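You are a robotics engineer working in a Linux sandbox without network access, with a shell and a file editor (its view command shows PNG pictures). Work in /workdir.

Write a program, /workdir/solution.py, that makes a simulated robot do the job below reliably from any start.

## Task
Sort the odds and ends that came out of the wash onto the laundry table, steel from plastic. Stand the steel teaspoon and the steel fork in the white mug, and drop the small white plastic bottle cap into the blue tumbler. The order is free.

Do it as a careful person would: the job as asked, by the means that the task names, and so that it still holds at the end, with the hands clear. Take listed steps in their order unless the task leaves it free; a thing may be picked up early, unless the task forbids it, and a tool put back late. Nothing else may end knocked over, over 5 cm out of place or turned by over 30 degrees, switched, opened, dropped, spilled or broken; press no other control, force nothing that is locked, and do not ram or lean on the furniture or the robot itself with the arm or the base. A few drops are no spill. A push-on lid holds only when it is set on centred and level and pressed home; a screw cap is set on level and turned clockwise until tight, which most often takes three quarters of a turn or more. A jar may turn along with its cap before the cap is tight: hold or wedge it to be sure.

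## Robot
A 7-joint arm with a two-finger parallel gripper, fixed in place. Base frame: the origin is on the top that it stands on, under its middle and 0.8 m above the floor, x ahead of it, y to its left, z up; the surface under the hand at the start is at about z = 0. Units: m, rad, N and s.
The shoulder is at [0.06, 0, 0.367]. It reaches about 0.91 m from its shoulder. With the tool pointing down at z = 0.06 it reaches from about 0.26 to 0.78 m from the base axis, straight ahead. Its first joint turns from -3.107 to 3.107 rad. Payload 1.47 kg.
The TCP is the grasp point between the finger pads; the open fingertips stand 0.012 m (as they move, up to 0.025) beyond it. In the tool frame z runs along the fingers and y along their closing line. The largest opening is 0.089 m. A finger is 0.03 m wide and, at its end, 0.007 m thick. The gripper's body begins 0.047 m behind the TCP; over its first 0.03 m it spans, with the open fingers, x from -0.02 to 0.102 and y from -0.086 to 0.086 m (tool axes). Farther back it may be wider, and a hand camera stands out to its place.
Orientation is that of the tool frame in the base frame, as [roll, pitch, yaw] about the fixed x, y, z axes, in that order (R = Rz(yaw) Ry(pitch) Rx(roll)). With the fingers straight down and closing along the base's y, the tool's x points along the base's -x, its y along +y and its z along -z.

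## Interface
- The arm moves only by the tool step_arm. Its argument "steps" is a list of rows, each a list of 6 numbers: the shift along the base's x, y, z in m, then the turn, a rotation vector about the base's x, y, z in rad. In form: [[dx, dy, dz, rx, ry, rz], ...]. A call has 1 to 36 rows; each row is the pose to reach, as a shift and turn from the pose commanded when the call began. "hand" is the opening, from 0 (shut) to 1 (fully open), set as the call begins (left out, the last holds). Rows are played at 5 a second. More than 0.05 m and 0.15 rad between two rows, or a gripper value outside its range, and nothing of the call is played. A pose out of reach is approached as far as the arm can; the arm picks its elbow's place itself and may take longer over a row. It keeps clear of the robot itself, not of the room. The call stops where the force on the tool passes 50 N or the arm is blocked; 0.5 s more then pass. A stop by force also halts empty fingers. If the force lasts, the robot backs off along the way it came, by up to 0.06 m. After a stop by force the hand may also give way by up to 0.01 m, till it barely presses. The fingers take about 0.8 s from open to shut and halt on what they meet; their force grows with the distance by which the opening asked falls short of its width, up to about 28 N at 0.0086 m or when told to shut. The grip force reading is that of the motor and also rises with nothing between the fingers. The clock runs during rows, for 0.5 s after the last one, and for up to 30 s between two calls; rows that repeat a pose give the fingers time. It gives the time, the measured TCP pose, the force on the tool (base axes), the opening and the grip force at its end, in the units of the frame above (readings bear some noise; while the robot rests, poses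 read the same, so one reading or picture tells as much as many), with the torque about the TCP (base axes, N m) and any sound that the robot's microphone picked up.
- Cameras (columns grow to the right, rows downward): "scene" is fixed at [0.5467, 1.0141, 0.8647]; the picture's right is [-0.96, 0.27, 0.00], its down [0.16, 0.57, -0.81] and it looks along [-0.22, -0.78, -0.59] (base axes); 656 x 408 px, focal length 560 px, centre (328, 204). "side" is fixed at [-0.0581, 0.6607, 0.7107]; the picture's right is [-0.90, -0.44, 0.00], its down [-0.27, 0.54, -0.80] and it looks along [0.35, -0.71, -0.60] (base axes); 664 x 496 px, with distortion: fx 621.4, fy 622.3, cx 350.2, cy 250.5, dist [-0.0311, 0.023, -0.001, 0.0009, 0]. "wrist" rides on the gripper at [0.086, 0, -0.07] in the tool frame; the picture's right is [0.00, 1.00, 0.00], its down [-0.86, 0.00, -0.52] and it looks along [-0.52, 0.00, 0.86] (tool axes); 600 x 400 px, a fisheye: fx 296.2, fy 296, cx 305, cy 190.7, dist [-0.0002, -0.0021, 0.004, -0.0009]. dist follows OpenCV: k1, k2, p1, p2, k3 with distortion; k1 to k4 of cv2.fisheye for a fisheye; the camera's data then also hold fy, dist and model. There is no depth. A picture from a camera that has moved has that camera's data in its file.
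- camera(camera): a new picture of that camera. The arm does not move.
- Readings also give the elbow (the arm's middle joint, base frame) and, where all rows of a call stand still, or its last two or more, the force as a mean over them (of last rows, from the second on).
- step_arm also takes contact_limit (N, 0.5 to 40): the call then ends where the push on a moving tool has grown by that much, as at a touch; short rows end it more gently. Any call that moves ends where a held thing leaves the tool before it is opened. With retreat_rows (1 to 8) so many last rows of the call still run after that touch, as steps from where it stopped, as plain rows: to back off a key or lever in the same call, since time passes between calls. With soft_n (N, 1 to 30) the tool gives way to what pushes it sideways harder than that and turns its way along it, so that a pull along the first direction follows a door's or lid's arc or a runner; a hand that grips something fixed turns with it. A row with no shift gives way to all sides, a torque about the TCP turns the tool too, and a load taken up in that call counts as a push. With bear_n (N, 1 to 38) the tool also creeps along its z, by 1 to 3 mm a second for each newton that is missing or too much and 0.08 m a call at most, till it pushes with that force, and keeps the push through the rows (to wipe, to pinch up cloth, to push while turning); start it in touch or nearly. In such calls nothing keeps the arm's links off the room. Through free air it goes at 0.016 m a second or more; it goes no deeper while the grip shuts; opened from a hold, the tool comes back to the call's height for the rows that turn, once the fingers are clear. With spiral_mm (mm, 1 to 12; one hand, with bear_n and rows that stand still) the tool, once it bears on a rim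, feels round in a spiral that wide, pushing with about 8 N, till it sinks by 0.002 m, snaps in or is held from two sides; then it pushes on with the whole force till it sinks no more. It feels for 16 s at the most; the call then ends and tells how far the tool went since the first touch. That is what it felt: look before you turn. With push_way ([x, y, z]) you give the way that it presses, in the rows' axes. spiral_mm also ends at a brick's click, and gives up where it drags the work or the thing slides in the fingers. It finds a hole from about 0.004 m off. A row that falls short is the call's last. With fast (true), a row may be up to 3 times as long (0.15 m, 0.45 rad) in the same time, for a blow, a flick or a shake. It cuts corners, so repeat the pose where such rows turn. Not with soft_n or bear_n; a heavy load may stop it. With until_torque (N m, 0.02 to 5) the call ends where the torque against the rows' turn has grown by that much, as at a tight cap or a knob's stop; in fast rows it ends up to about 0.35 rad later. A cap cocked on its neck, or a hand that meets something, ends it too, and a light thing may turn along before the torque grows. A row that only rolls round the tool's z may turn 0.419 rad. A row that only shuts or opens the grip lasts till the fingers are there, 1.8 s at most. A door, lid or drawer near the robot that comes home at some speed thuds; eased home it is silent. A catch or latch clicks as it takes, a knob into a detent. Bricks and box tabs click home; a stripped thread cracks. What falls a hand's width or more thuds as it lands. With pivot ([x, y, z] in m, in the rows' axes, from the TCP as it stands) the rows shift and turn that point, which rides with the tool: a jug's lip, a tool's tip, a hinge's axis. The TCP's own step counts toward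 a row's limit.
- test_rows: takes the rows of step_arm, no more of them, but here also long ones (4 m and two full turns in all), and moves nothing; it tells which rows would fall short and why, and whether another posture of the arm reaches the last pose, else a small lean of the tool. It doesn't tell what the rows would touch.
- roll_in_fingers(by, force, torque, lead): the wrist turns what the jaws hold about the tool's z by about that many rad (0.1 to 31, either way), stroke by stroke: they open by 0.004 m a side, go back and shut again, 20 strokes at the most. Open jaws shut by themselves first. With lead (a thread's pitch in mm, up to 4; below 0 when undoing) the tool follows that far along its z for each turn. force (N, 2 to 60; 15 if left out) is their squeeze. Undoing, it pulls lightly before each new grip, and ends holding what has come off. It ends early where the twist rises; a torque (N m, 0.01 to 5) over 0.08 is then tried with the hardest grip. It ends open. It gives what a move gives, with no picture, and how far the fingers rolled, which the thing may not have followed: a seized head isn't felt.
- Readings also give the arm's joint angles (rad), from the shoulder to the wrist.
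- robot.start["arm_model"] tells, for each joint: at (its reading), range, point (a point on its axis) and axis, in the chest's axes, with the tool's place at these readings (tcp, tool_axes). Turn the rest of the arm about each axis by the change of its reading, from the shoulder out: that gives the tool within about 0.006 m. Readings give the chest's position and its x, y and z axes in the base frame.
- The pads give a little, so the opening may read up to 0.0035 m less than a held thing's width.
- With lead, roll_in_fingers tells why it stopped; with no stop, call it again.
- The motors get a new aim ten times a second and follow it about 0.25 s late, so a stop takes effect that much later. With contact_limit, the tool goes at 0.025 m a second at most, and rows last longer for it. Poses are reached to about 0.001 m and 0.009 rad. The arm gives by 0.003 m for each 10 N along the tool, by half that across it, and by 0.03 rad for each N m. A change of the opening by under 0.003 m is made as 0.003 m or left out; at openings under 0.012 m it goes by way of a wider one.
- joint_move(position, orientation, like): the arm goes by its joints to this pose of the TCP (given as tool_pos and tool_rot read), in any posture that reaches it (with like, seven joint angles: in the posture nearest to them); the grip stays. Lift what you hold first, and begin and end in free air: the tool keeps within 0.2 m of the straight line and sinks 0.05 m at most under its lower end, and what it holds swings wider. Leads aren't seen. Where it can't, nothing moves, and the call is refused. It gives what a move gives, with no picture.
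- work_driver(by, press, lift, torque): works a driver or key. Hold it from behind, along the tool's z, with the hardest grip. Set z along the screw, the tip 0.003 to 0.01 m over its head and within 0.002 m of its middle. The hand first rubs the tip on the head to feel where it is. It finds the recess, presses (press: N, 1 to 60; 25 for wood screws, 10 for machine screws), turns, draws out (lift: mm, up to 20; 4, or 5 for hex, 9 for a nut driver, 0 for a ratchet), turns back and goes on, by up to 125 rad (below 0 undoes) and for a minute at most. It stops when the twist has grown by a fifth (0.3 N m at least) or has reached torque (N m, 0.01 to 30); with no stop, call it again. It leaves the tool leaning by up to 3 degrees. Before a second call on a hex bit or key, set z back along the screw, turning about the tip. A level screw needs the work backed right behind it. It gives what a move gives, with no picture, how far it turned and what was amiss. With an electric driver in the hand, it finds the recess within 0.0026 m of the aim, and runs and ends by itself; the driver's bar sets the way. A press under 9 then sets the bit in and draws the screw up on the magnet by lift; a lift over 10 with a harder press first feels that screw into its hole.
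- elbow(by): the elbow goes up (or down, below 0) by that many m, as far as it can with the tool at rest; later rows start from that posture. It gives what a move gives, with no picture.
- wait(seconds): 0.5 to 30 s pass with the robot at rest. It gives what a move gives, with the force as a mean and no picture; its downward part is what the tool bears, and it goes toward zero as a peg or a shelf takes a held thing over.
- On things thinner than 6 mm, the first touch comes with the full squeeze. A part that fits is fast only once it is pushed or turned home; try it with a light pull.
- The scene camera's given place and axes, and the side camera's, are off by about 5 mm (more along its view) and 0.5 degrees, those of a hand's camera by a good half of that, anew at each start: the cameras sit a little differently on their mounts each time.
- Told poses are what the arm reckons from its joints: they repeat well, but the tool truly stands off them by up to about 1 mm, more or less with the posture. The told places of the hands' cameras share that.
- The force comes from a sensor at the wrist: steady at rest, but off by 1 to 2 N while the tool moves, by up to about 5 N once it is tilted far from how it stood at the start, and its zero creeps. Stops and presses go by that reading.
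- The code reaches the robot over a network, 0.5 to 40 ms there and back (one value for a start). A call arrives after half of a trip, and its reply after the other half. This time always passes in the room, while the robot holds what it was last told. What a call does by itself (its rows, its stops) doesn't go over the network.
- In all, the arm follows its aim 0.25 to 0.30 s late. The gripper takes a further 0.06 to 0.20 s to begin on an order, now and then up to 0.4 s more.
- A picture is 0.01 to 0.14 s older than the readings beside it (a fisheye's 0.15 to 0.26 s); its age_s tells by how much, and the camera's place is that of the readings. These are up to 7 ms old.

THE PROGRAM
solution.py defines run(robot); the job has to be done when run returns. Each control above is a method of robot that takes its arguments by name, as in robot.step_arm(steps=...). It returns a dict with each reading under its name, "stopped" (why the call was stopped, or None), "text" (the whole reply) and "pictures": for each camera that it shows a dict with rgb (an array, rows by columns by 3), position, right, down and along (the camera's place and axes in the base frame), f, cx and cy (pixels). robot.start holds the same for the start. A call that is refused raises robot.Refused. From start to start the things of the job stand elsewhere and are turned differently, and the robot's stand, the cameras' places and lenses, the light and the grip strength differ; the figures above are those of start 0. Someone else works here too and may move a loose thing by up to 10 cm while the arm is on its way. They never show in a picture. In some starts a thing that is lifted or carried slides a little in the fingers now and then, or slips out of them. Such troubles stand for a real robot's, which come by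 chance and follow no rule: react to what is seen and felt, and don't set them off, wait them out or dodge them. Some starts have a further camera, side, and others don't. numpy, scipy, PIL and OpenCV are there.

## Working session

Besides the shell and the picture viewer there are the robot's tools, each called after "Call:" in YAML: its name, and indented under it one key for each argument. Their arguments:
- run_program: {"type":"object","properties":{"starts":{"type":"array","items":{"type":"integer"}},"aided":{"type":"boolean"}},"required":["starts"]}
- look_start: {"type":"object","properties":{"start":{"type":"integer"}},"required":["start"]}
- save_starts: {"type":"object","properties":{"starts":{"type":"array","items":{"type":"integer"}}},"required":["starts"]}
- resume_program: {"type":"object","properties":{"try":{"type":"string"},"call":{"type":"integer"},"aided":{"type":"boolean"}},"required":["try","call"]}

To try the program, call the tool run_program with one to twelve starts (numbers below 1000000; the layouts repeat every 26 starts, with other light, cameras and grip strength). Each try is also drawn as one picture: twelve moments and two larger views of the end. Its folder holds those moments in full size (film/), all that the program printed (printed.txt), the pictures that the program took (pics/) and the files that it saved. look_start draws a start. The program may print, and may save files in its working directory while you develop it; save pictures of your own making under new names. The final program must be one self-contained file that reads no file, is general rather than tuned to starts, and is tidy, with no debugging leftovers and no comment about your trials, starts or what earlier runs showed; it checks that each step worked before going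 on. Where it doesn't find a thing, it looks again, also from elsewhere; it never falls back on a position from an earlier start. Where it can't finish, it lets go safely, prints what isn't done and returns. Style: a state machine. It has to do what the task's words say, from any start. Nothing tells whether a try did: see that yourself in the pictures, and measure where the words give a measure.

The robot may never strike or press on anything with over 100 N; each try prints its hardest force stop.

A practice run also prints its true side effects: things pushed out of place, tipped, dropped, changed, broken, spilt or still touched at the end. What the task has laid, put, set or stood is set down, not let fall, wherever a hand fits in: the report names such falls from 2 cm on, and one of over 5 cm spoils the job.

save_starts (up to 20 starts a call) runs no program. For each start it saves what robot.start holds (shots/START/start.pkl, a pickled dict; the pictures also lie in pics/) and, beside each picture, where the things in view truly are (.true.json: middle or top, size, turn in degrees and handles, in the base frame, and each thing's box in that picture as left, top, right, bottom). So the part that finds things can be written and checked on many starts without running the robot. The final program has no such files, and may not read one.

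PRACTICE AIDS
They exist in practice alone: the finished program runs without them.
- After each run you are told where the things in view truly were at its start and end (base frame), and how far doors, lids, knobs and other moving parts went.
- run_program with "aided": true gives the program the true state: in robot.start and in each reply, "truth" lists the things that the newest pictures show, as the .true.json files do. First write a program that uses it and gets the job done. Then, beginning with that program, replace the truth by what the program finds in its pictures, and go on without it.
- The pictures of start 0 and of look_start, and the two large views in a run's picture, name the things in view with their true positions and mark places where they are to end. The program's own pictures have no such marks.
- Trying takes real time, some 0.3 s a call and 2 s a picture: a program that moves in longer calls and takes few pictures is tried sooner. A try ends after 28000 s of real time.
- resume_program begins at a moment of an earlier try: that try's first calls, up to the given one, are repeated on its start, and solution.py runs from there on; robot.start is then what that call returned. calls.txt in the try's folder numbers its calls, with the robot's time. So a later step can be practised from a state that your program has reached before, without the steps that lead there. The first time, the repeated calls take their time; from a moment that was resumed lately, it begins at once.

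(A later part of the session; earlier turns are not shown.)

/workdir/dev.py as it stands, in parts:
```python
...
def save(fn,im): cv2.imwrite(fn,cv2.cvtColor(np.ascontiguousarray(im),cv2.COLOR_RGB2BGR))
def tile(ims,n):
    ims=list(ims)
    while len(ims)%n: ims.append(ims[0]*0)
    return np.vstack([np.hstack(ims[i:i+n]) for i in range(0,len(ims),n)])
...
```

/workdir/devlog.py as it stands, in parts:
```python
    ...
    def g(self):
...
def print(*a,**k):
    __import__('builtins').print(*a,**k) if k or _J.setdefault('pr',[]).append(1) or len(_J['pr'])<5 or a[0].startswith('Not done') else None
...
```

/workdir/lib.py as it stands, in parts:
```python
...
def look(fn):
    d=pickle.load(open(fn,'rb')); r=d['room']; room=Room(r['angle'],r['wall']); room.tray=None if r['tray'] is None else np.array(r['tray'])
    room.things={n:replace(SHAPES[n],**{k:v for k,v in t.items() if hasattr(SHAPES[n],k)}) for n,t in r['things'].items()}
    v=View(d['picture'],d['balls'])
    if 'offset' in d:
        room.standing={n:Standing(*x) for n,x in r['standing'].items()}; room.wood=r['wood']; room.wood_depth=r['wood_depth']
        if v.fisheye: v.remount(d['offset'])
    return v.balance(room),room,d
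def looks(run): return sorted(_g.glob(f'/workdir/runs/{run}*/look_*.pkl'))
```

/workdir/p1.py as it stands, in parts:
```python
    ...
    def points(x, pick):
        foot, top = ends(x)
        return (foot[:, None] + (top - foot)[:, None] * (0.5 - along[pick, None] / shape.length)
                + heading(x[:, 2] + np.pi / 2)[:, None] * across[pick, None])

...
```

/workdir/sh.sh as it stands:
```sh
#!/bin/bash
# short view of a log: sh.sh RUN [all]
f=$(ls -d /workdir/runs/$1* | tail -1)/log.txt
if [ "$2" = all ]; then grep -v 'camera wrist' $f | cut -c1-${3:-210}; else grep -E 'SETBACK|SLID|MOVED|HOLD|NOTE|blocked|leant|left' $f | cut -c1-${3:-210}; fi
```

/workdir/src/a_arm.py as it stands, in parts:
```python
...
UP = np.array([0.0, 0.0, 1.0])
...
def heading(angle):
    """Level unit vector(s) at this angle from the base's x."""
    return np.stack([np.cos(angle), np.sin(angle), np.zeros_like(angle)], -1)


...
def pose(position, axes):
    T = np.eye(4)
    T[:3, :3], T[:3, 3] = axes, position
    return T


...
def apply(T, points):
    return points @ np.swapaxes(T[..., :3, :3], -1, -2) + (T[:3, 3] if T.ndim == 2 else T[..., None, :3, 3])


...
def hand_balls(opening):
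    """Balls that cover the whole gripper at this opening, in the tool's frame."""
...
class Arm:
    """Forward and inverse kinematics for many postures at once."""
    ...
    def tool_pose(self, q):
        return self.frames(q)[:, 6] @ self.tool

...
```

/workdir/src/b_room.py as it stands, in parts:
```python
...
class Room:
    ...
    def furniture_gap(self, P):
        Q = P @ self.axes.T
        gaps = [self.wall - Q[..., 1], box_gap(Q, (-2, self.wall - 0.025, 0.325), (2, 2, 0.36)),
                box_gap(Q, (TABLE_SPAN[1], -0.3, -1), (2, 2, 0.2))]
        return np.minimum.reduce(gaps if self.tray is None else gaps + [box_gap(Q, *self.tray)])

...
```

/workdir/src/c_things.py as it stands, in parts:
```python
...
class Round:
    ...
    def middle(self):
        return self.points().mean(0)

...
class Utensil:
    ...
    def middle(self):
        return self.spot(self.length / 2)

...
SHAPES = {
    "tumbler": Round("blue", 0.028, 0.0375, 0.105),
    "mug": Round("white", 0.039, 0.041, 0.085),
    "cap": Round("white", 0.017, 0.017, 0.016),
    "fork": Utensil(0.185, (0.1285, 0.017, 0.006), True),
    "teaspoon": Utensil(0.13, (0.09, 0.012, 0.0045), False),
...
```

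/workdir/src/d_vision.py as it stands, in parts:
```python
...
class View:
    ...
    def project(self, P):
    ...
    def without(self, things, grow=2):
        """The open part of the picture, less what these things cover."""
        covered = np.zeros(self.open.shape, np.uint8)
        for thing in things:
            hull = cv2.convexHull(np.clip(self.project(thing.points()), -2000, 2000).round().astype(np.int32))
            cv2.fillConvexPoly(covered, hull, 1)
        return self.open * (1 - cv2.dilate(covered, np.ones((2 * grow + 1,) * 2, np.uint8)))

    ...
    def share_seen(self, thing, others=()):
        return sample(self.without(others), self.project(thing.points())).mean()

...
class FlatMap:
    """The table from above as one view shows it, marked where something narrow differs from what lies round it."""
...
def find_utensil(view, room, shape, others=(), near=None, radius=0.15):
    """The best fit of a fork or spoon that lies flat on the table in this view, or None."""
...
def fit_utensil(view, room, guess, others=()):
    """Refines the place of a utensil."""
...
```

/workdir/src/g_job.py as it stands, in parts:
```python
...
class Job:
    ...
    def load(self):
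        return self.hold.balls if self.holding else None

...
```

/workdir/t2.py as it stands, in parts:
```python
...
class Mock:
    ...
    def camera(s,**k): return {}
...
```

View /workdir/pics/a.png

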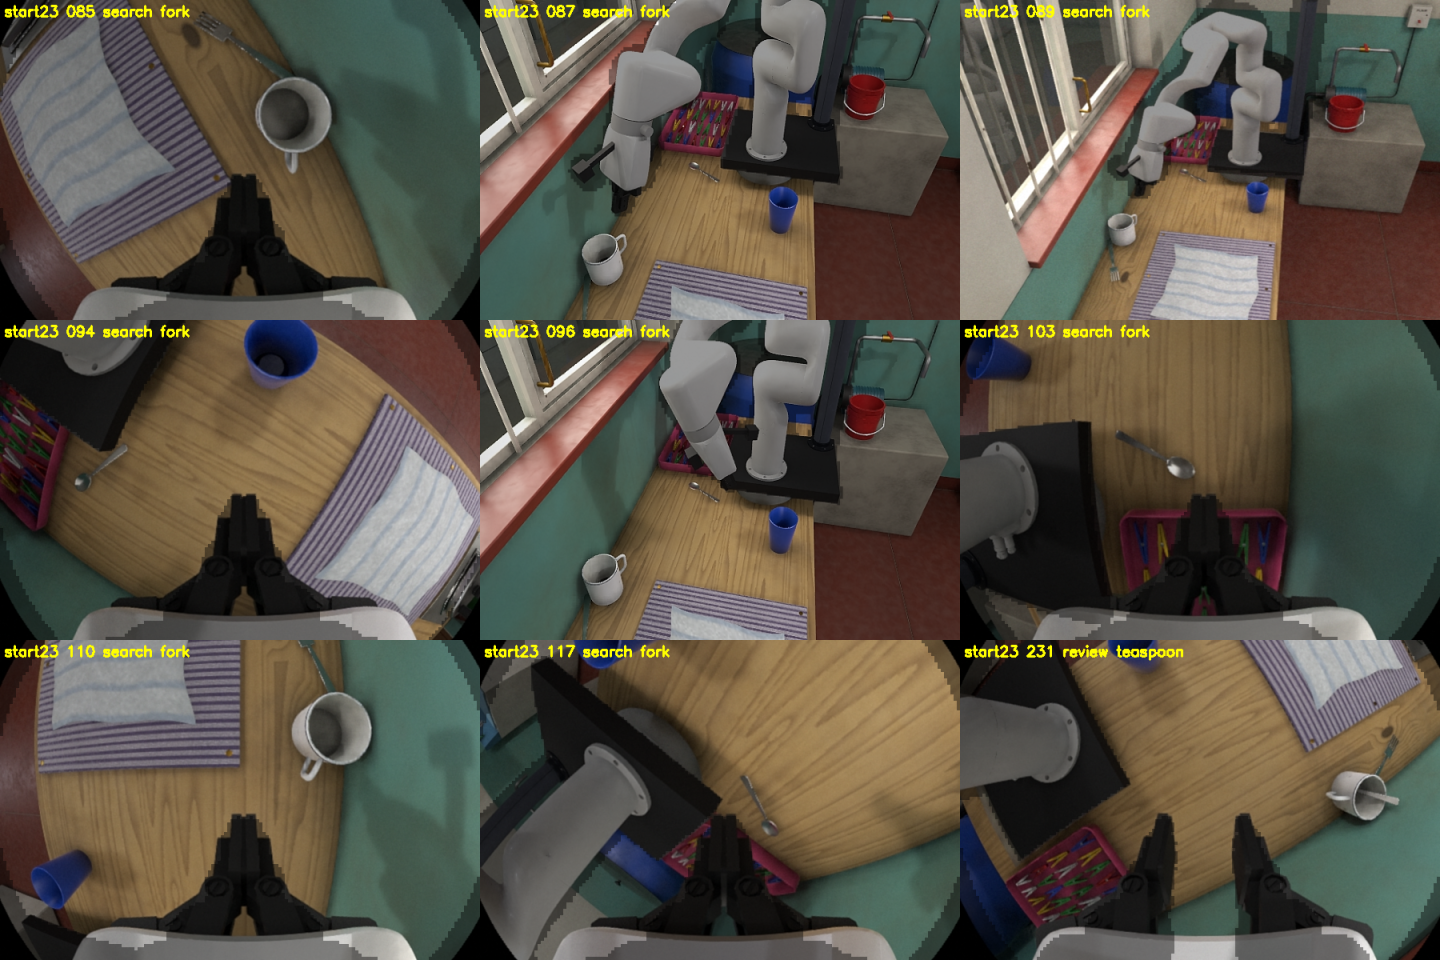

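```bash
cd /workdir && grep HOLD runs/026_start23/log.txt; sed -n 135,254p src/b_room.py; cat > solution.py <<'E'
def run(robot):
    s=robot.start
    print({k:s[k] for k in ('tool_pos','tool_rot','joint angles','contact_force')}, [ (t['centre'],t['yaw'],t['tilt']) for t in s.get('truth',[]) if t['name']=='fork'])
    robot.camera(camera='wrist'); robot.camera(camera='scene'); robot.camera(camera='side')
E
```

```text
   HOLD pitch 0A w=0.0170 shift=False spine=[ 0.018  -0.      0.0228 -0.167  -0.      0.0228]
   HOLD pitch -15B w=0.0120 shift=True spine=[-0.0531  0.      0.041   0.0724  0.      0.0074]
   HOLD pitch 0B w=0.0120 shift=False spine=[-0.018   0.      0.0228  0.112   0.      0.0228]
    def travel_gaps(self, q, opening, load, landing):
        """Each kind of room to spare that a posture on the way must have: (postures, kinds)."""
        F = self.arm.frames(q)
        T = F[:, 6] @ self.arm.tool
        gaps = [self.link_gap(F, opening), self.hand_gap(T, opening, load, berth=0.012),
                lowest(T, opening, load) - TRAVEL_HEIGHT,
                (self.arm.link_balls(F)[..., 2] - LINK_BALLS[:, 4]).min(1) - TRAVEL_HEIGHT]
        if load is not None:
            middle = apply(T, load[:, :3]).mean(1)
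            gaps += [0.32 - middle[:, 2], middle @ self.room.axes[1] - self.room.wall + TABLE_DEPTH - 0.05]
            if landing:
                gaps += [0.3 * (0.23 - middle[:, 2]), 0.3 * (landing(middle) - 0.06)]
        return np.stack(gaps, 1)

    def seeds(self, goals):
        """A random posture with the elbow up, turned toward each goal."""
        n, wrist = len(goals), goals[:, :3, 3] - 0.25 * goals[:, :3, 2] - self.arm.shoulder
        spread = self.random.uniform(-1, 1, (n, 7))
        q = np.array([0, 0.2, 0, 2.3, 0, 0.7, 0]) + spread * (0.7, 0.6, 0.9, 0.5, 2.8, 1.0, 0)
        q[:, 4] *= self.random.choice([0.3, 1.0], n)
        q[:, 0] += np.arctan2(wrist[:, 1], wrist[:, 0]) - 0.7 * q[:, 2]
        R = np.swapaxes(self.arm.tool_pose(q)[:, :3, :3], 1, 2) @ goals[:, :3, :3]
        q[:, 6] = np.arctan2(R[:, 1, 0] - R[:, 0, 1], R[:, 0, 0] + R[:, 1, 1])
        return q

    def options(self, lines, costs, near, opening, load=None, skip=(), tries=16, batch=60):
        """Ways to run one of these lines, each a row of tool poses from free air to the work; cheap ones first.

        Yields the index of the line, the postures along it and its cost."""
        if not len(lines):
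            return
        lines = np.asarray(lines)
        spare = self.hand_gap(lines, opening, load, skip).min(1)
        costs = np.asarray(costs, float) + 60 * np.maximum(0, 0.012 - spare) + self.whim * self.random.random(len(lines))
        clear = [i for i in np.argsort(costs) if spare[i] > 0]
        for first in range(0, min(len(clear), 8 * batch), batch):
            index = np.repeat(clear[first:first + batch], tries)
            seeds = self.seeds(lines[index, -1])
            seeds[::tries] = near
            path, ok, spare = self.follow(lines[index], seeds, opening)
            index, path, spare = index[ok], path[ok], spare[ok]
            slack = np.minimum(path - self.arm.low, self.arm.high - path).min((1, 2), initial=1)
            cost = (costs[index] + 25 * np.maximum(0, 0.03 - spare) + 2 * np.maximum(0, 0.25 - slack)
                    + (0.12 if load is None else 0.25) * np.linalg.norm(path[:, 0] - near, axis=1)
                    + 0.4 * np.abs(path[:, 0] - path[:, -1]).max(1) + 0.15 * np.abs(path[:, -1, 2]) + 0.08 * np.abs(path[:, -1, 4]))
            order = np.argsort(cost)
            for i in order[np.sort(np.unique(index[order], return_index=True)[1])]:
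                yield index[i], path[i], cost[i]

    def follow(self, lines, seeds, opening):
        """The postures along each line, solved from its end backward; which lines work; their links' spare room."""
        path = np.repeat(seeds[:, None], lines.shape[1] + 1, 1)
        ok, spare = np.ones(len(lines), bool), np.ones(len(lines))
        for step in reversed(range(lines.shape[1])):
            if ok.any():
                last = step == lines.shape[1] - 1
                q, fits = self.arm.solve(lines[ok, step], path[ok, step + 1], 40 if last else 8)
                path[ok, step] = q
                spare[ok] = np.minimum(spare[ok], self.link_gap(self.arm.frames(q), opening))
                ok[ok] = fits & (spare[ok] > 0) & (last | (np.abs(q - path[ok, step + 1]).max(1) < 0.45))
        return path[:, :-1], ok, spare

    def route(self, a, b, opening, load=None, landing=None, rounds=60):
        """Postures that lead from a to b, over the loose things, or None. Two trees grow toward each other.

        With landing, a measure like Room.landing_gap, the load keeps low and over the open table."""
        ends = np.array([a, b])
        tight = self.travel_gaps(ends, opening, load, landing)

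        def advance(start, goal):
            """The share of each straight joint path that is free."""
            count = (np.abs(goal - start).max(1) / 0.04).astype(int) + 1
            which = np.repeat(np.arange(len(count)), count)
            share = np.concatenate([np.arange(1, n + 1) / n for n in count])
            q = start[which] + share[:, None] * (goal - start)[which]
            # An end that lies in a tight place may be left, with more room step by step.
            need = (tight + 0.03 * np.linalg.norm(q[:, None] - ends, axis=-1, keepdims=True)).min(1)
            blocked = (self.travel_gaps(q, opening, load, landing) < np.minimum(0, need) - 0.002).any(1)
            free = np.ones(len(count))
            np.minimum.at(free, which[blocked], share[blocked] - 1 / count[which[blocked]])
            return free

        def nearest(tree, q):
            return np.linalg.norm((q[:, None] - [branch[-1] for branch in tree]) * JOINT_WEIGHT, axis=-1).argmin(1)

        def shorten(path):
            """The cheapest chain of free straight pieces through points of the path."""
            q = np.vstack([np.linspace(p, n, 3, endpoint=False) for p, n in zip(path, path[1:])] + [path[-1]])
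            i, j = np.triu_indices(len(q), 1)
            length = np.zeros((len(q), len(q)))
            length[i, j] = ((np.linalg.norm((q[i] - q[j]) * JOINT_WEIGHT, axis=1) + 0.3)
                            * ((j == i + 1) | (advance(q[i], q[j]) == 1)))
            before, chain = dijkstra(length, indices=0, return_predecessors=True)[1], [len(q) - 1]
            while before[chain[0]] > 0:
                chain.insert(0, before[chain[0]])
            return q[chain]

        if advance(ends[:1], ends[1:])[0] == 1:
            return ends[1:]
        trees = [[[a]], [[b]]]
        for attempt in range(rounds):
            own, other = trees[attempt % 2], trees[1 - attempt % 2]
            aim = a + self.random.uniform(0, 1, (16, 1)) * (b - a)
            aim += self.random.normal(0, 0.3 + 0.02 * attempt, (16, 7))
            roots = [own[i] for i in nearest(own, aim)]
            start = np.array([root[-1] for root in roots])
            aim = np.clip(start + unit(aim - start) * 0.8, self.arm.low, self.arm.high)
            new = [root + [p + 0.8 * share * (n - p)]
                   for root, p, n, share in zip(roots, start, aim, advance(start, aim)) if share > 0.15]
            if not new:
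                continue
            own += new
            tips = np.array([branch[-1] for branch in new])
            partners = [other[i] for i in nearest(other, tips)]
            shares = advance(tips, np.array([branch[-1] for branch in partners]))
            paths = [np.array(mine + theirs[::-1]) for mine, theirs, share in zip(new, partners, shares) if share == 1]
            if paths:
                path = min(paths, key=lambda p: np.linalg.norm(np.diff(p, axis=0) * JOINT_WEIGHT, axis=1).sum())
                return shorten(path[::-1] if attempt % 2 else path)
        return None
```

Call:
resume_program:
  try: "026_start23"
  call: 72
  aided: true

```text
start 23: the program ran to its end; ended at 113 s after 3 calls; force stops 0; side effects: fork is still touched; picture: runs/027_start23/film.png
truly, at the start (base frame, m): teaspoon middle [0.092, -0.195, 0.002], turned -118.0 degrees; fork middle [0.296, -0.222, 0.002], turned 51.0 degrees; bottle cap middle [0.046, -0.312, 0.008], turned -22.0 degrees; plastic tumbler middle [0.256, 0.062, 0.053], turned 125.0 degrees; laundry window casement middle [0.083, -0.499, 0.692], turned to 0.0 degrees (shut 0.0, open 70.0); clothes peg middle [-0.046, -0.363, 0.009], turned -177.0 degrees; peg jaw middle [-0.046, -0.354, 0.009], turned to -0.0 degrees (shut 0.0, open 18.0); peg jaw middle [-0.046, -0.331, 0.009], turned to -0.0 degrees (shut 0.0, open 18.0); clothes peg middle [-0.046, -0.322, 0.009], turned -3.0 degrees; peg jaw middle [-0.046, -0.3, 0.009], turned to -0.0 degrees (shut 0.0, open 18.0); clothes peg middle [-0.046, -0.291, 0.009], turned 4.0 degrees; clothes peg middle [-0.046, -0.27, 0.009], turned -176.0 degrees; peg jaw middle [-0.046, -0.261, 0.009], turned to -0.0 degrees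 (shut 0.0, open 18.0)
truly, at the end (base frame, m): teaspoon middle [0.092, -0.195, 0.002], turned -118.0 degrees; fork middle [0.485, -0.337, 0.294], turned 41.0 degrees; plastic tumbler middle [0.257, 0.064, 0.053], turned 125.0 degrees; enamel mug middle [0.469, -0.347, 0.043], turned 153.0 degrees; pillowcase middle [0.653, -0.038, 0.009], its own corners [[0.49, -0.179, 0.009], [0.788, -0.182, 0.015], [0.805, 0.084, 0.009], [0.506, 0.088, 0.011]], 100% lying open
truly, parts that move: laundry window casement turns from 0 (shut) to 70 (open) degrees: 0 at the start, 0 to 0 on the way, 0 at the end; peg jaw turns from 0 (shut) to 18 (open) degrees: -0 at the start, -0 to -0 on the way, -0 at the end; peg jaw turns from 0 (shut) to 18 (open) degrees: -0 at the start, -0 to -0 on the way, -0 at the end; peg jaw turns from 0 (shut) to 18 (open) degrees: -0 at the start, -0 to -0 on the way, -0 at the end; peg jaw turns from 0 (shut) to 18 (open) degrees: -0 at the start, -0 to -0 on the way, -0 at the end; peg jaw turns from 0 (shut) to 18 (open) degrees: -0 at the start, -0 to -0 on the way, -0 at the end; peg jaw turns from 0 (shut) to 18 (open) degrees: -0 at the start, -0 to -0 on the way, -0 at the end; peg jaw turns from 0 (shut) to 18 (open) degrees: -0 at the start, -0 to -0 on the way, -0 at the end
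{'tool_pos': [0.5069, -0.3116, 0.3078], 'tool_rot': [-3.129, -1.164, -2.141], 'joint angles': [-0.047, 0.55, -0.201, 1.667, -0.963, 1.529, 2.253], 'contact_force': [0.4, 5.0, -1.6]} [([0.485, -0.337, 0.294], 41.0, 25)]
```

```bash
cd /workdir && cat > t21.py <<'E'
from lib import *
import glob
st=load(23)[0]; arm=Arm(st)
v,room,d=look('runs/026_start23/look_061.pkl')
q=np.array([-0.047, 0.55, -0.201, 1.667, -0.963, 1.529, 2.253]); T=pose([0.5069,-0.3116,0.3078],Rotation.from_euler('xyz',[-3.129,-1.164,-2.141]).as_matrix())
sp=apply(T,np.array([[0.018,0,0.0228],[-0.167,0,0.0228]])); print(sp, room.wall-(sp@room.axes.T)[:,1], room.wall,np.degrees(room.angle))
print('model',arm.tool_pose(q)[0][:3,3], T[:3,:3])
c=np.array([0.485,-0.337,0.294]); a=heading(np.radians(41))*np.cos(np.radians(25))
for s in (1,-1): print(c+0.0925*(a+s*UP*np.sin(np.radians(25))), c-0.0925*(a+s*UP*np.sin(np.radians(25))))
hb=hand_balls(0.014); print('hand',(room.furniture_gap(apply(T,hb[:,:3]))-hb[:,3]).min())
ims=[cv2.resize(cv2.imread(f)[...,::-1],(600,400)) for f in sorted(glob.glob('runs/027_start23/pics/*.png'))[-3:]]
save('pics/a.png',tile(ims,3))
E
python t21.py
```

```text
[[ 0.492 -0.335  0.315]
 [ 0.532 -0.274  0.145]] [0.058 0.12 ] 0.39600000000000013 -89.75
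model [ 0.507 -0.312  0.308] [[-0.214 -0.848 -0.485]
 [-0.333  0.53  -0.78 ]
 [ 0.918 -0.005 -0.396]]
[ 0.548 -0.282  0.333] [ 0.422 -0.392  0.255]
[ 0.548 -0.282  0.255] [ 0.422 -0.392  0.333]
hand 0.03092535004558983
```

View /workdir/pics/a.png

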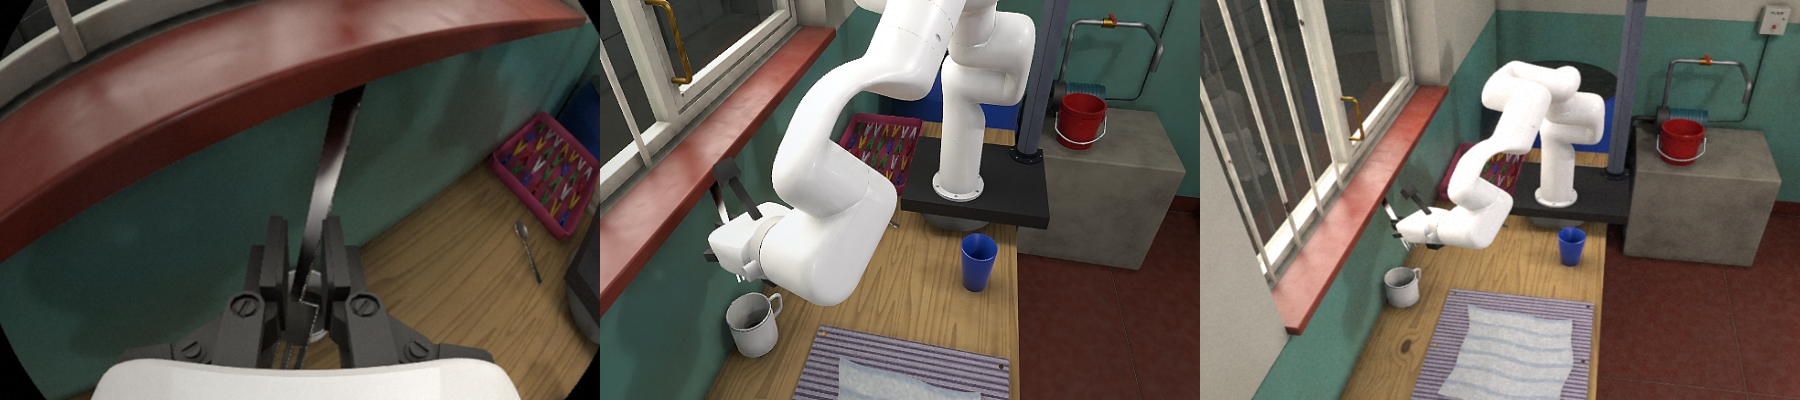

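```bash
cd /workdir && ./sh.sh 026_start23 all 200 | sed -n '/STATE inspect fork/,/STATE carry fork/p' | head -40; grep -h -B7 -A3 "MOVED teaspoon" runs/026_start25/log.txt | head -14 | cut -c1-170;  grep -h -B12 "SETBACK fork grasp" runs/026_start20/log.txt | head -14 | cut -c1-170
```

```text
STATE inspect fork [136s]
  54 joint_move  cl= t=82.4 p=[ 0.3427 -0.1942  0.1551] f=[0.5 0.8 0. ] m=[-0.1   0.07  0.02] w=0.054 g=0.0 dq=0.03  
   OBS tumb 1.00 e=3 d=0.5 | *fork 0.93 e=3 d=1.0 dy=-0 | teas 0.90 e=5 d=1.1 dy=-1 | *mug 0.89 e=3 d=2.1 ears4 0.8s [ 0.8  2.6 -2.4 -1.3  2.3 -0.3] wall 0.396 -89.8 tray 0.010 0.143
STATE approach fork [143s]
  57 step_arm 0.3707865168539326 cl= t=85.5 p=[ 0.3426 -0.1942  0.155 ] f=[0.5 0.7 0. ] m=[-0.09  0.07  0.01] w=0.0332 g=0.0   
  58 joint_move  cl= t=88.7 p=[ 0.3011 -0.2337  0.145 ] f=[0.  0.1 0. ] m=[-0.02 -0.01  0.  ] w=0.0332 g=0.1 dq=0.08  
  59 joint_move  cl= t=90.1 p=[ 0.2484 -0.2789  0.1439] f=[ 0.1  0.4 -0.4] m=[-0.05  0.02  0.01] w=0.0332 g=0.0 dq=0.20  
   OBS tumb 1.00 e=3 d=0.6 | *fork 0.93 e=3 d=1.1 dy=-0 | *teas 0.91 e=4 d=1.3 dy=-2 | *mug 0.89 e=3 d=2.3 ears4 0.8s [ 0.6  2.1 -2.4 -2.4  2.9 -0.1] wall 0.396 -89.8 tray 0.010 0.143
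   HOLD pitch 0A w=0.0170 shift=False spine=[ 0.018  -0.      0.0228 -0.167  -0.      0.0228]
STATE grasp fork [156s]
   MOVED fork [0.296, -0.222, 0.002] -> [0.243, -0.287, 0.002] 50.0 0
  62 step_arm  cl=3.5 t=97.2 p=[ 0.249  -0.2783  0.0313] f=[ 0.2 -0.1  0.3] m=[0.01 0.03 0.01] w=0.0332 g=0.1   
  63 step_arm  cl=2.5 t=98.7 p=[ 0.2487 -0.2791  0.0265] f=[0.2 0.4 0. ] m=[-0.07  0.04  0.01] w=0.0332 g=0.0   
  64 step_arm  cl= t=100.0 p=[ 0.2492 -0.2789  0.0252] f=[0.2 0.1 0.2] m=[-0.03  0.03  0.01] w=0.0332 g=0.1   
  65 step_arm  cl= t=101.4 p=[ 0.2488 -0.2788  0.0245] f=[-0.4  0.   0.5] m=[ 0.01 -0.04  0.01] w=0.0332 g=0.1   
  66 step_arm  cl= t=102.7 p=[ 0.2489 -0.2789  0.0245] f=[-0.7  0.7  3.1] m=[-0.03 -0.02  0.  ] w=0.0332 g=0.1   
  67 step_arm 0.0 cl= t=103.8 p=[ 0.2492 -0.2792  0.0249] f=[0.2 1.3 3.5] m=[-0.08  0.02  0.04] w=0.014 g=22.7   
  68 step_arm  cl= t=106.7 p=[ 0.2481 -0.2782  0.1424] f=[-0.2  0.  -0.5] m=[ 0.   -0.03  0.  ] w=0.014 g=23.0    off=[84.4 -0.3 -0.4] SLID
STATE carry fork [180s]
  89 step_arm 0.3707865168539326 cl= t=139.1 p=[ 0.2609 -0.0154  0.1528] f=[ 0.4 -0.3  1. ] m=[ 0.01  0.   -0.01] w=0.0328 g=0.0   
  90 joint_move  cl= t=147.0 p=[0.245  0.011  0.1488] f=[ 0.  -0.5  0.8] m=[ 0.07 -0.02 -0.03] w=0.0328 g=0.0 dq=0.01  
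  91 joint_move  cl= t=149.1 p=[0.2325 0.0307 0.1472] f=[ 0.  -0.1  1.1] m=[ 0.06 -0.02 -0.01] w=0.0328 g=0.1 dq=0.04  
  93 camera wrist cl= t=150.1 p=[0.2325 0.0306 0.1471] f=[-0.1 -0.1  1.1] m=[ 0.05 -0.04  0.  ] w=0.0328 g=0.2   
   OBS tumb 1.00 e=3 d=0.7 | mug 0.97 e=3 d=0.1 ears3 | *teas 0.96 e=4 d=1.1 dy=-0 0.5s [ 3.2 -1.4 -5.1 -5.1  3.3  4.4] wall 0.446 -45.0 tray 0.011 0.193
   HOLD pitch 30A w=0.0120 shift=False spine=[ 0.0244  0.      0.0171 -0.0882  0.      0.0821]
STATE grasp teaspoon [270s]
   MOVED teaspoon [0.201, -0.011, 0.002] -> [0.287, 0.021, 0.002] -126.0 0
  94 step_arm  cl=3.5 t=155.8 p=[0.2314 0.0298 0.0358] f=[-0.1 -0.2  0.8] m=[ 0.05 -0.01  0.01] w=0.0328 g=0.0   
  95 step_arm  cl=2.5 t=157.2 p=[0.2319 0.031  0.0301] f=[-0.2  0.7  0.9] m=[-0.06 -0.03  0.05] w=0.0328 g=0.0   
  96 step_arm  cl= t=158.6 p=[0.2312 0.0303 0.029 ] f=[0.1 0.1 0.9] m=[0.01 0.   0.  ] w=0.0328 g=0.0   
  53 joint_move  cl= t=89.3 p=[0.177  0.3427 0.1465] f=[-0.4 -0.4  0.2] m=[ 0.05 -0.07 -0.02] w=0.0332 g=0.0 dq=0.13  
  54 joint_move  cl= t=91.4 p=[0.1531 0.4022 0.1436] f=[-0.3 -0.5  0.1] m=[ 0.08 -0.04  0.  ] w=0.0332 g=0.1 dq=0.01  
  56 camera wrist cl= t=92.4 p=[0.1531 0.4018 0.1435] f=[ 0.1 -0.3  0.2] m=[ 0.03  0.02 -0.01] w=0.0332 g=0.1   
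   OBS *tumb 1.00 e=3 d=1.0 | mug 0.98 e=3 d=0.7 ears1 | *fork 0.92 e=3 d=0.8 dy=-0 | teas 0.88 e=4 d=0.3 dy=-1 0.7s [-1.1 -1.3  5.4  4.6 -1.7  2.8] wall 0.448 0.0 tray 0
   HOLD pitch 0A w=0.0170 shift=False spine=[ 0.018  -0.      0.0228 -0.167   0.      0.0228]
STATE grasp fork [157s]
   MOVED fork [0.13, 0.331, 0.002] -> [0.117, 0.258, 0.002] -108.0 0
  57 step_arm  cl=3.5 t=98.5 p=[0.1528 0.4014 0.0322] f=[ 0.  -0.2  0.3] m=[0.04 0.01 0.  ] w=0.0332 g=0.0   
  58 step_arm  cl=2.5 t=100.1 p=[0.1533 0.4019 0.0256] f=[-0.2  0.   0.1] m=[ 0.   -0.03  0.  ] w=0.0332 g=0.0   
  59 step_arm  cl= t=101.4 p=[0.1532 0.402  0.0249] f=[-0.7 -0.3  1.1] m=[ 0.03 -0.09 -0.01] w=0.0332 g=0.1   
  60 step_arm  cl= t=102.8 p=[0.1531 0.402  0.0249] f=[-0.9 -0.7  2.9] m=[-0.02 -0.11 -0.01] w=0.0332 g=0.8   
  61 step_arm 0.0 cl= t=104.2 p=[0.1531 0.4019 0.0244] f=[-0.3 -1.   2.3] m=[ 0.03 -0.11 -0.01] w=0.0 g=21.2   
SETBACK fork grasp the jaws shut to 0.0000 m, not to 0.0170 m
```

```bash
cd /workdir && cat > t22.py <<'E'
from lib import *
ims=[]
for fn in looks('026_start23'):
    if int(fn[-7:-4]) not in (76,82,85,89,110,131,139,147,153,231): continue
    v,room,d=look(fn); tr=d['truth']['fork']; g=replace(SHAPES['fork'],at=tuple(tr['centre'][:2]),yaw=np.radians(tr['yaw']))
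    others=[t for n,t in room.things.items() if n!='fork']
    f=fit_utensil(v,room,g,others); f2=find_utensil(v,room,SHAPES['fork'],others)
    print(fn[-7:-4],d['camera'],'seen %.2f'%v.share_seen(g,others),'at truth %.2f'%f.score,'global %.2f d=%.0f'%(f2.score,1000*np.linalg.norm(f2.middle-g.middle)))
    m=(g.middle@room.axes.T)[:2]; fl=FlatMap(v,room,others,m-0.14,m+0.14,0.001)
    ims.append(np.dstack([fl.odd*255,fl.odd*255,fl.odd*255+(1-fl.valid)*120]).astype(np.uint8)[:280,:280])
save('pics/a.png',tile(ims,5))
E
python t22.py; sed -n 1,54p src/b_room.py
```

```text
076 wrist seen 0.67 at truth 0.62 global 0.62 d=511
082 wrist seen 0.58 at truth 0.74 global 0.73 d=1
085 wrist seen 0.82 at truth 0.81 global 0.63 d=534
089 side seen 0.92 at truth 0.56 global 0.50 d=581
110 wrist seen 0.33 at truth 0.66 global 0.59 d=508
131 wrist seen 0.83 at truth 0.73 global 0.12 d=510
139 wrist seen 0.00 at truth 0.00 global 0.45 d=769
147 wrist seen 0.67 at truth 0.68 global 0.66 d=123
153 wrist seen 0.75 at truth 0.82 global 0.82 d=0
231 wrist seen 0.58 at truth 0.61 global 0.69 d=341
# ---------------------------------------------------------------- the room, and ways through it

def box_gap(P, low, high):
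    """Signed distance of points from an axis-parallel box."""
    d = np.maximum(np.asarray(low) - P, P - np.asarray(high))
    return np.linalg.norm(np.maximum(d, 0), axis=-1) + np.minimum(d.max(-1), 0)


def post_gap(P, xy, radius, top, bore=None):
    """Signed distance of points from an upright cylinder on the table, or with a bore from a tube."""
    r = np.hypot(P[..., 0] - xy[0], P[..., 1] - xy[1])
    out, over = r - radius if bore is None else np.maximum(r - radius, bore - r), P[..., 2] - top
    return np.hypot(np.maximum(out, 0), np.maximum(over, 0)) + np.minimum(np.maximum(out, over), 0)


def rod_gap(P, a, b, radius):
    along = np.clip((P - a) @ (b - a) / ((b - a) @ (b - a)), 0, 1)
    return np.linalg.norm(P - a - along[..., None] * (b - a), axis=-1) - radius


def stand_gap(P):
    """Distance from the robot's own stand: plate, foot, column and camera pole."""
    return np.minimum.reduce([
        box_gap(P, *PLATE), post_gap(P, (0, 0), 0.1, 0.1), post_gap(P, (0.06, 0), 0.064, 0.115),
        post_gap(P, (0.06, 0), 0.052, 0.42), post_gap(P, (-0.1, 0.17), 0.035, 0.9),
        np.linalg.norm(P - (-0.06, 0.17, 0.74), axis=-1) - 0.1])


class Room:
    """What is known of the table and of the things on it. Table axes: u along the wall, v toward it."""

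    def __init__(self, wall_angle, wall_distance):
        self.set_wall(wall_angle, wall_distance)
        self.tray = None
        self.things = {}
        self.standing = {}        # the utensils in the mug, from its middle
        self.wood = np.zeros((2 * GRID_REACH,) * 2, bool)     # where bare table has been seen, over the base's x and y

    def set_wall(self, angle, distance):
        self.angle, self.wall = angle, distance
        self.axes = np.array([heading(angle + np.pi / 2), heading(angle), UP])

    @property
    def in_mug(self):
        return [utensil.shifted(self.things["mug"].grip_spot) for utensil in self.standing.values() if "mug" in self.things]

    def to_base(self, u, v, z=0.0):
        return np.stack(np.broadcast_arrays(u, v, z), -1) @ self.axes

    def on_table(self, P, margin=0.0):
        """Whether points lie over the open table top, by this margin."""
        Q = P @ self.axes.T
        ok = ((Q[..., 1] < self.wall - margin) & (Q[..., 1] > self.wall - TABLE_DEPTH + margin)
              & (Q[..., 0] > TABLE_SPAN[0]) & (Q[..., 0] < TABLE_SPAN[1]))
```

View /workdir/pics/a.png

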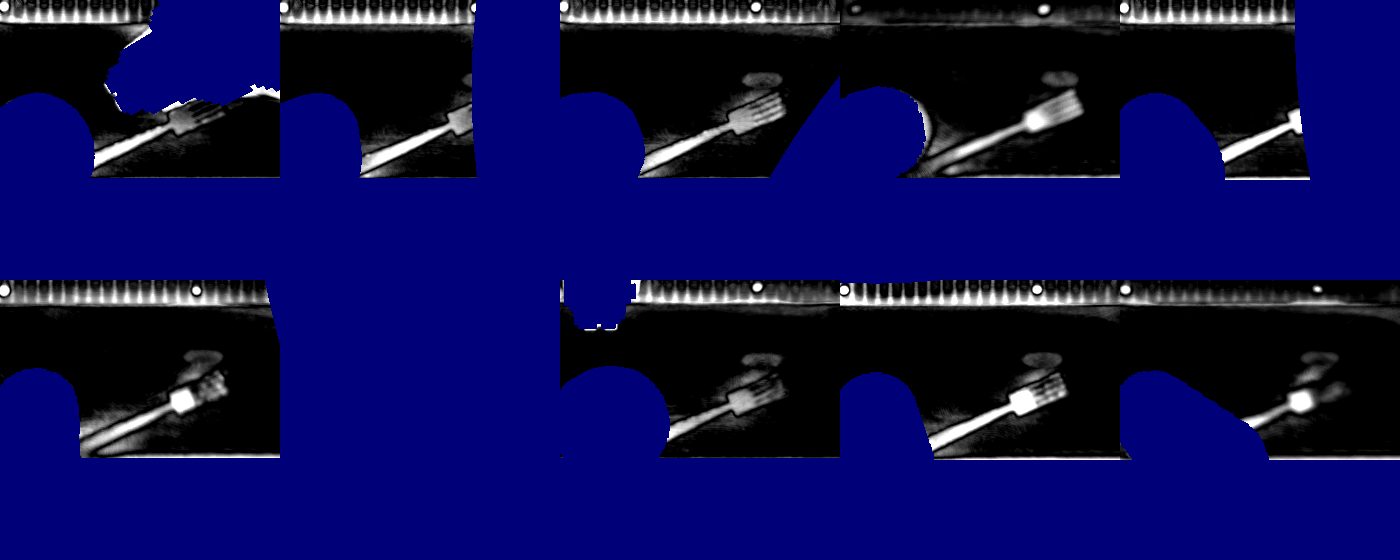

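```bash
cd /workdir && cat > t23.py <<'E'
# false sightings of utensils: t23.py RUN...
from lib import *
import sys
ims=[]
for run in sys.argv[1:]:
    L=looks(run); last=None; k=0
    for a,b in zip(L,L[1:]):
        d=pickle.load(open(b,'rb'))
        for n in ('teaspoon','fork'):
            t=d['room']['things'].get(n); tr=d['truth'].get(n)
            if t and tr and tr['centre'][2]>0.03 and t['at']!=last and k<4:
                last=t['at']; k+=1; v,room,_=look(a); u=replace(SHAPES[n],at=t['at'],yaw=t['yaw']); im=(v.rgb*(0.6+0.4*v.without(room.in_mug)[...,None])).astype(np.uint8)
                for p in v.project(u.points()): cv2.circle(im,tuple(p.round().astype(int)),2,(255,0,0),-1)
                im=cv2.resize(im,(450,300)); cv2.putText(im,f"{a[14:-4]} {n} {t['score']:.2f}",(5,20),0,0.5,(255,255,0),1); ims.append(im)
save('pics/a.png',tile(ims[:9],3))
E
python t23.py 026_start21 026_start22 026_start25
```

```text
(no output)
```

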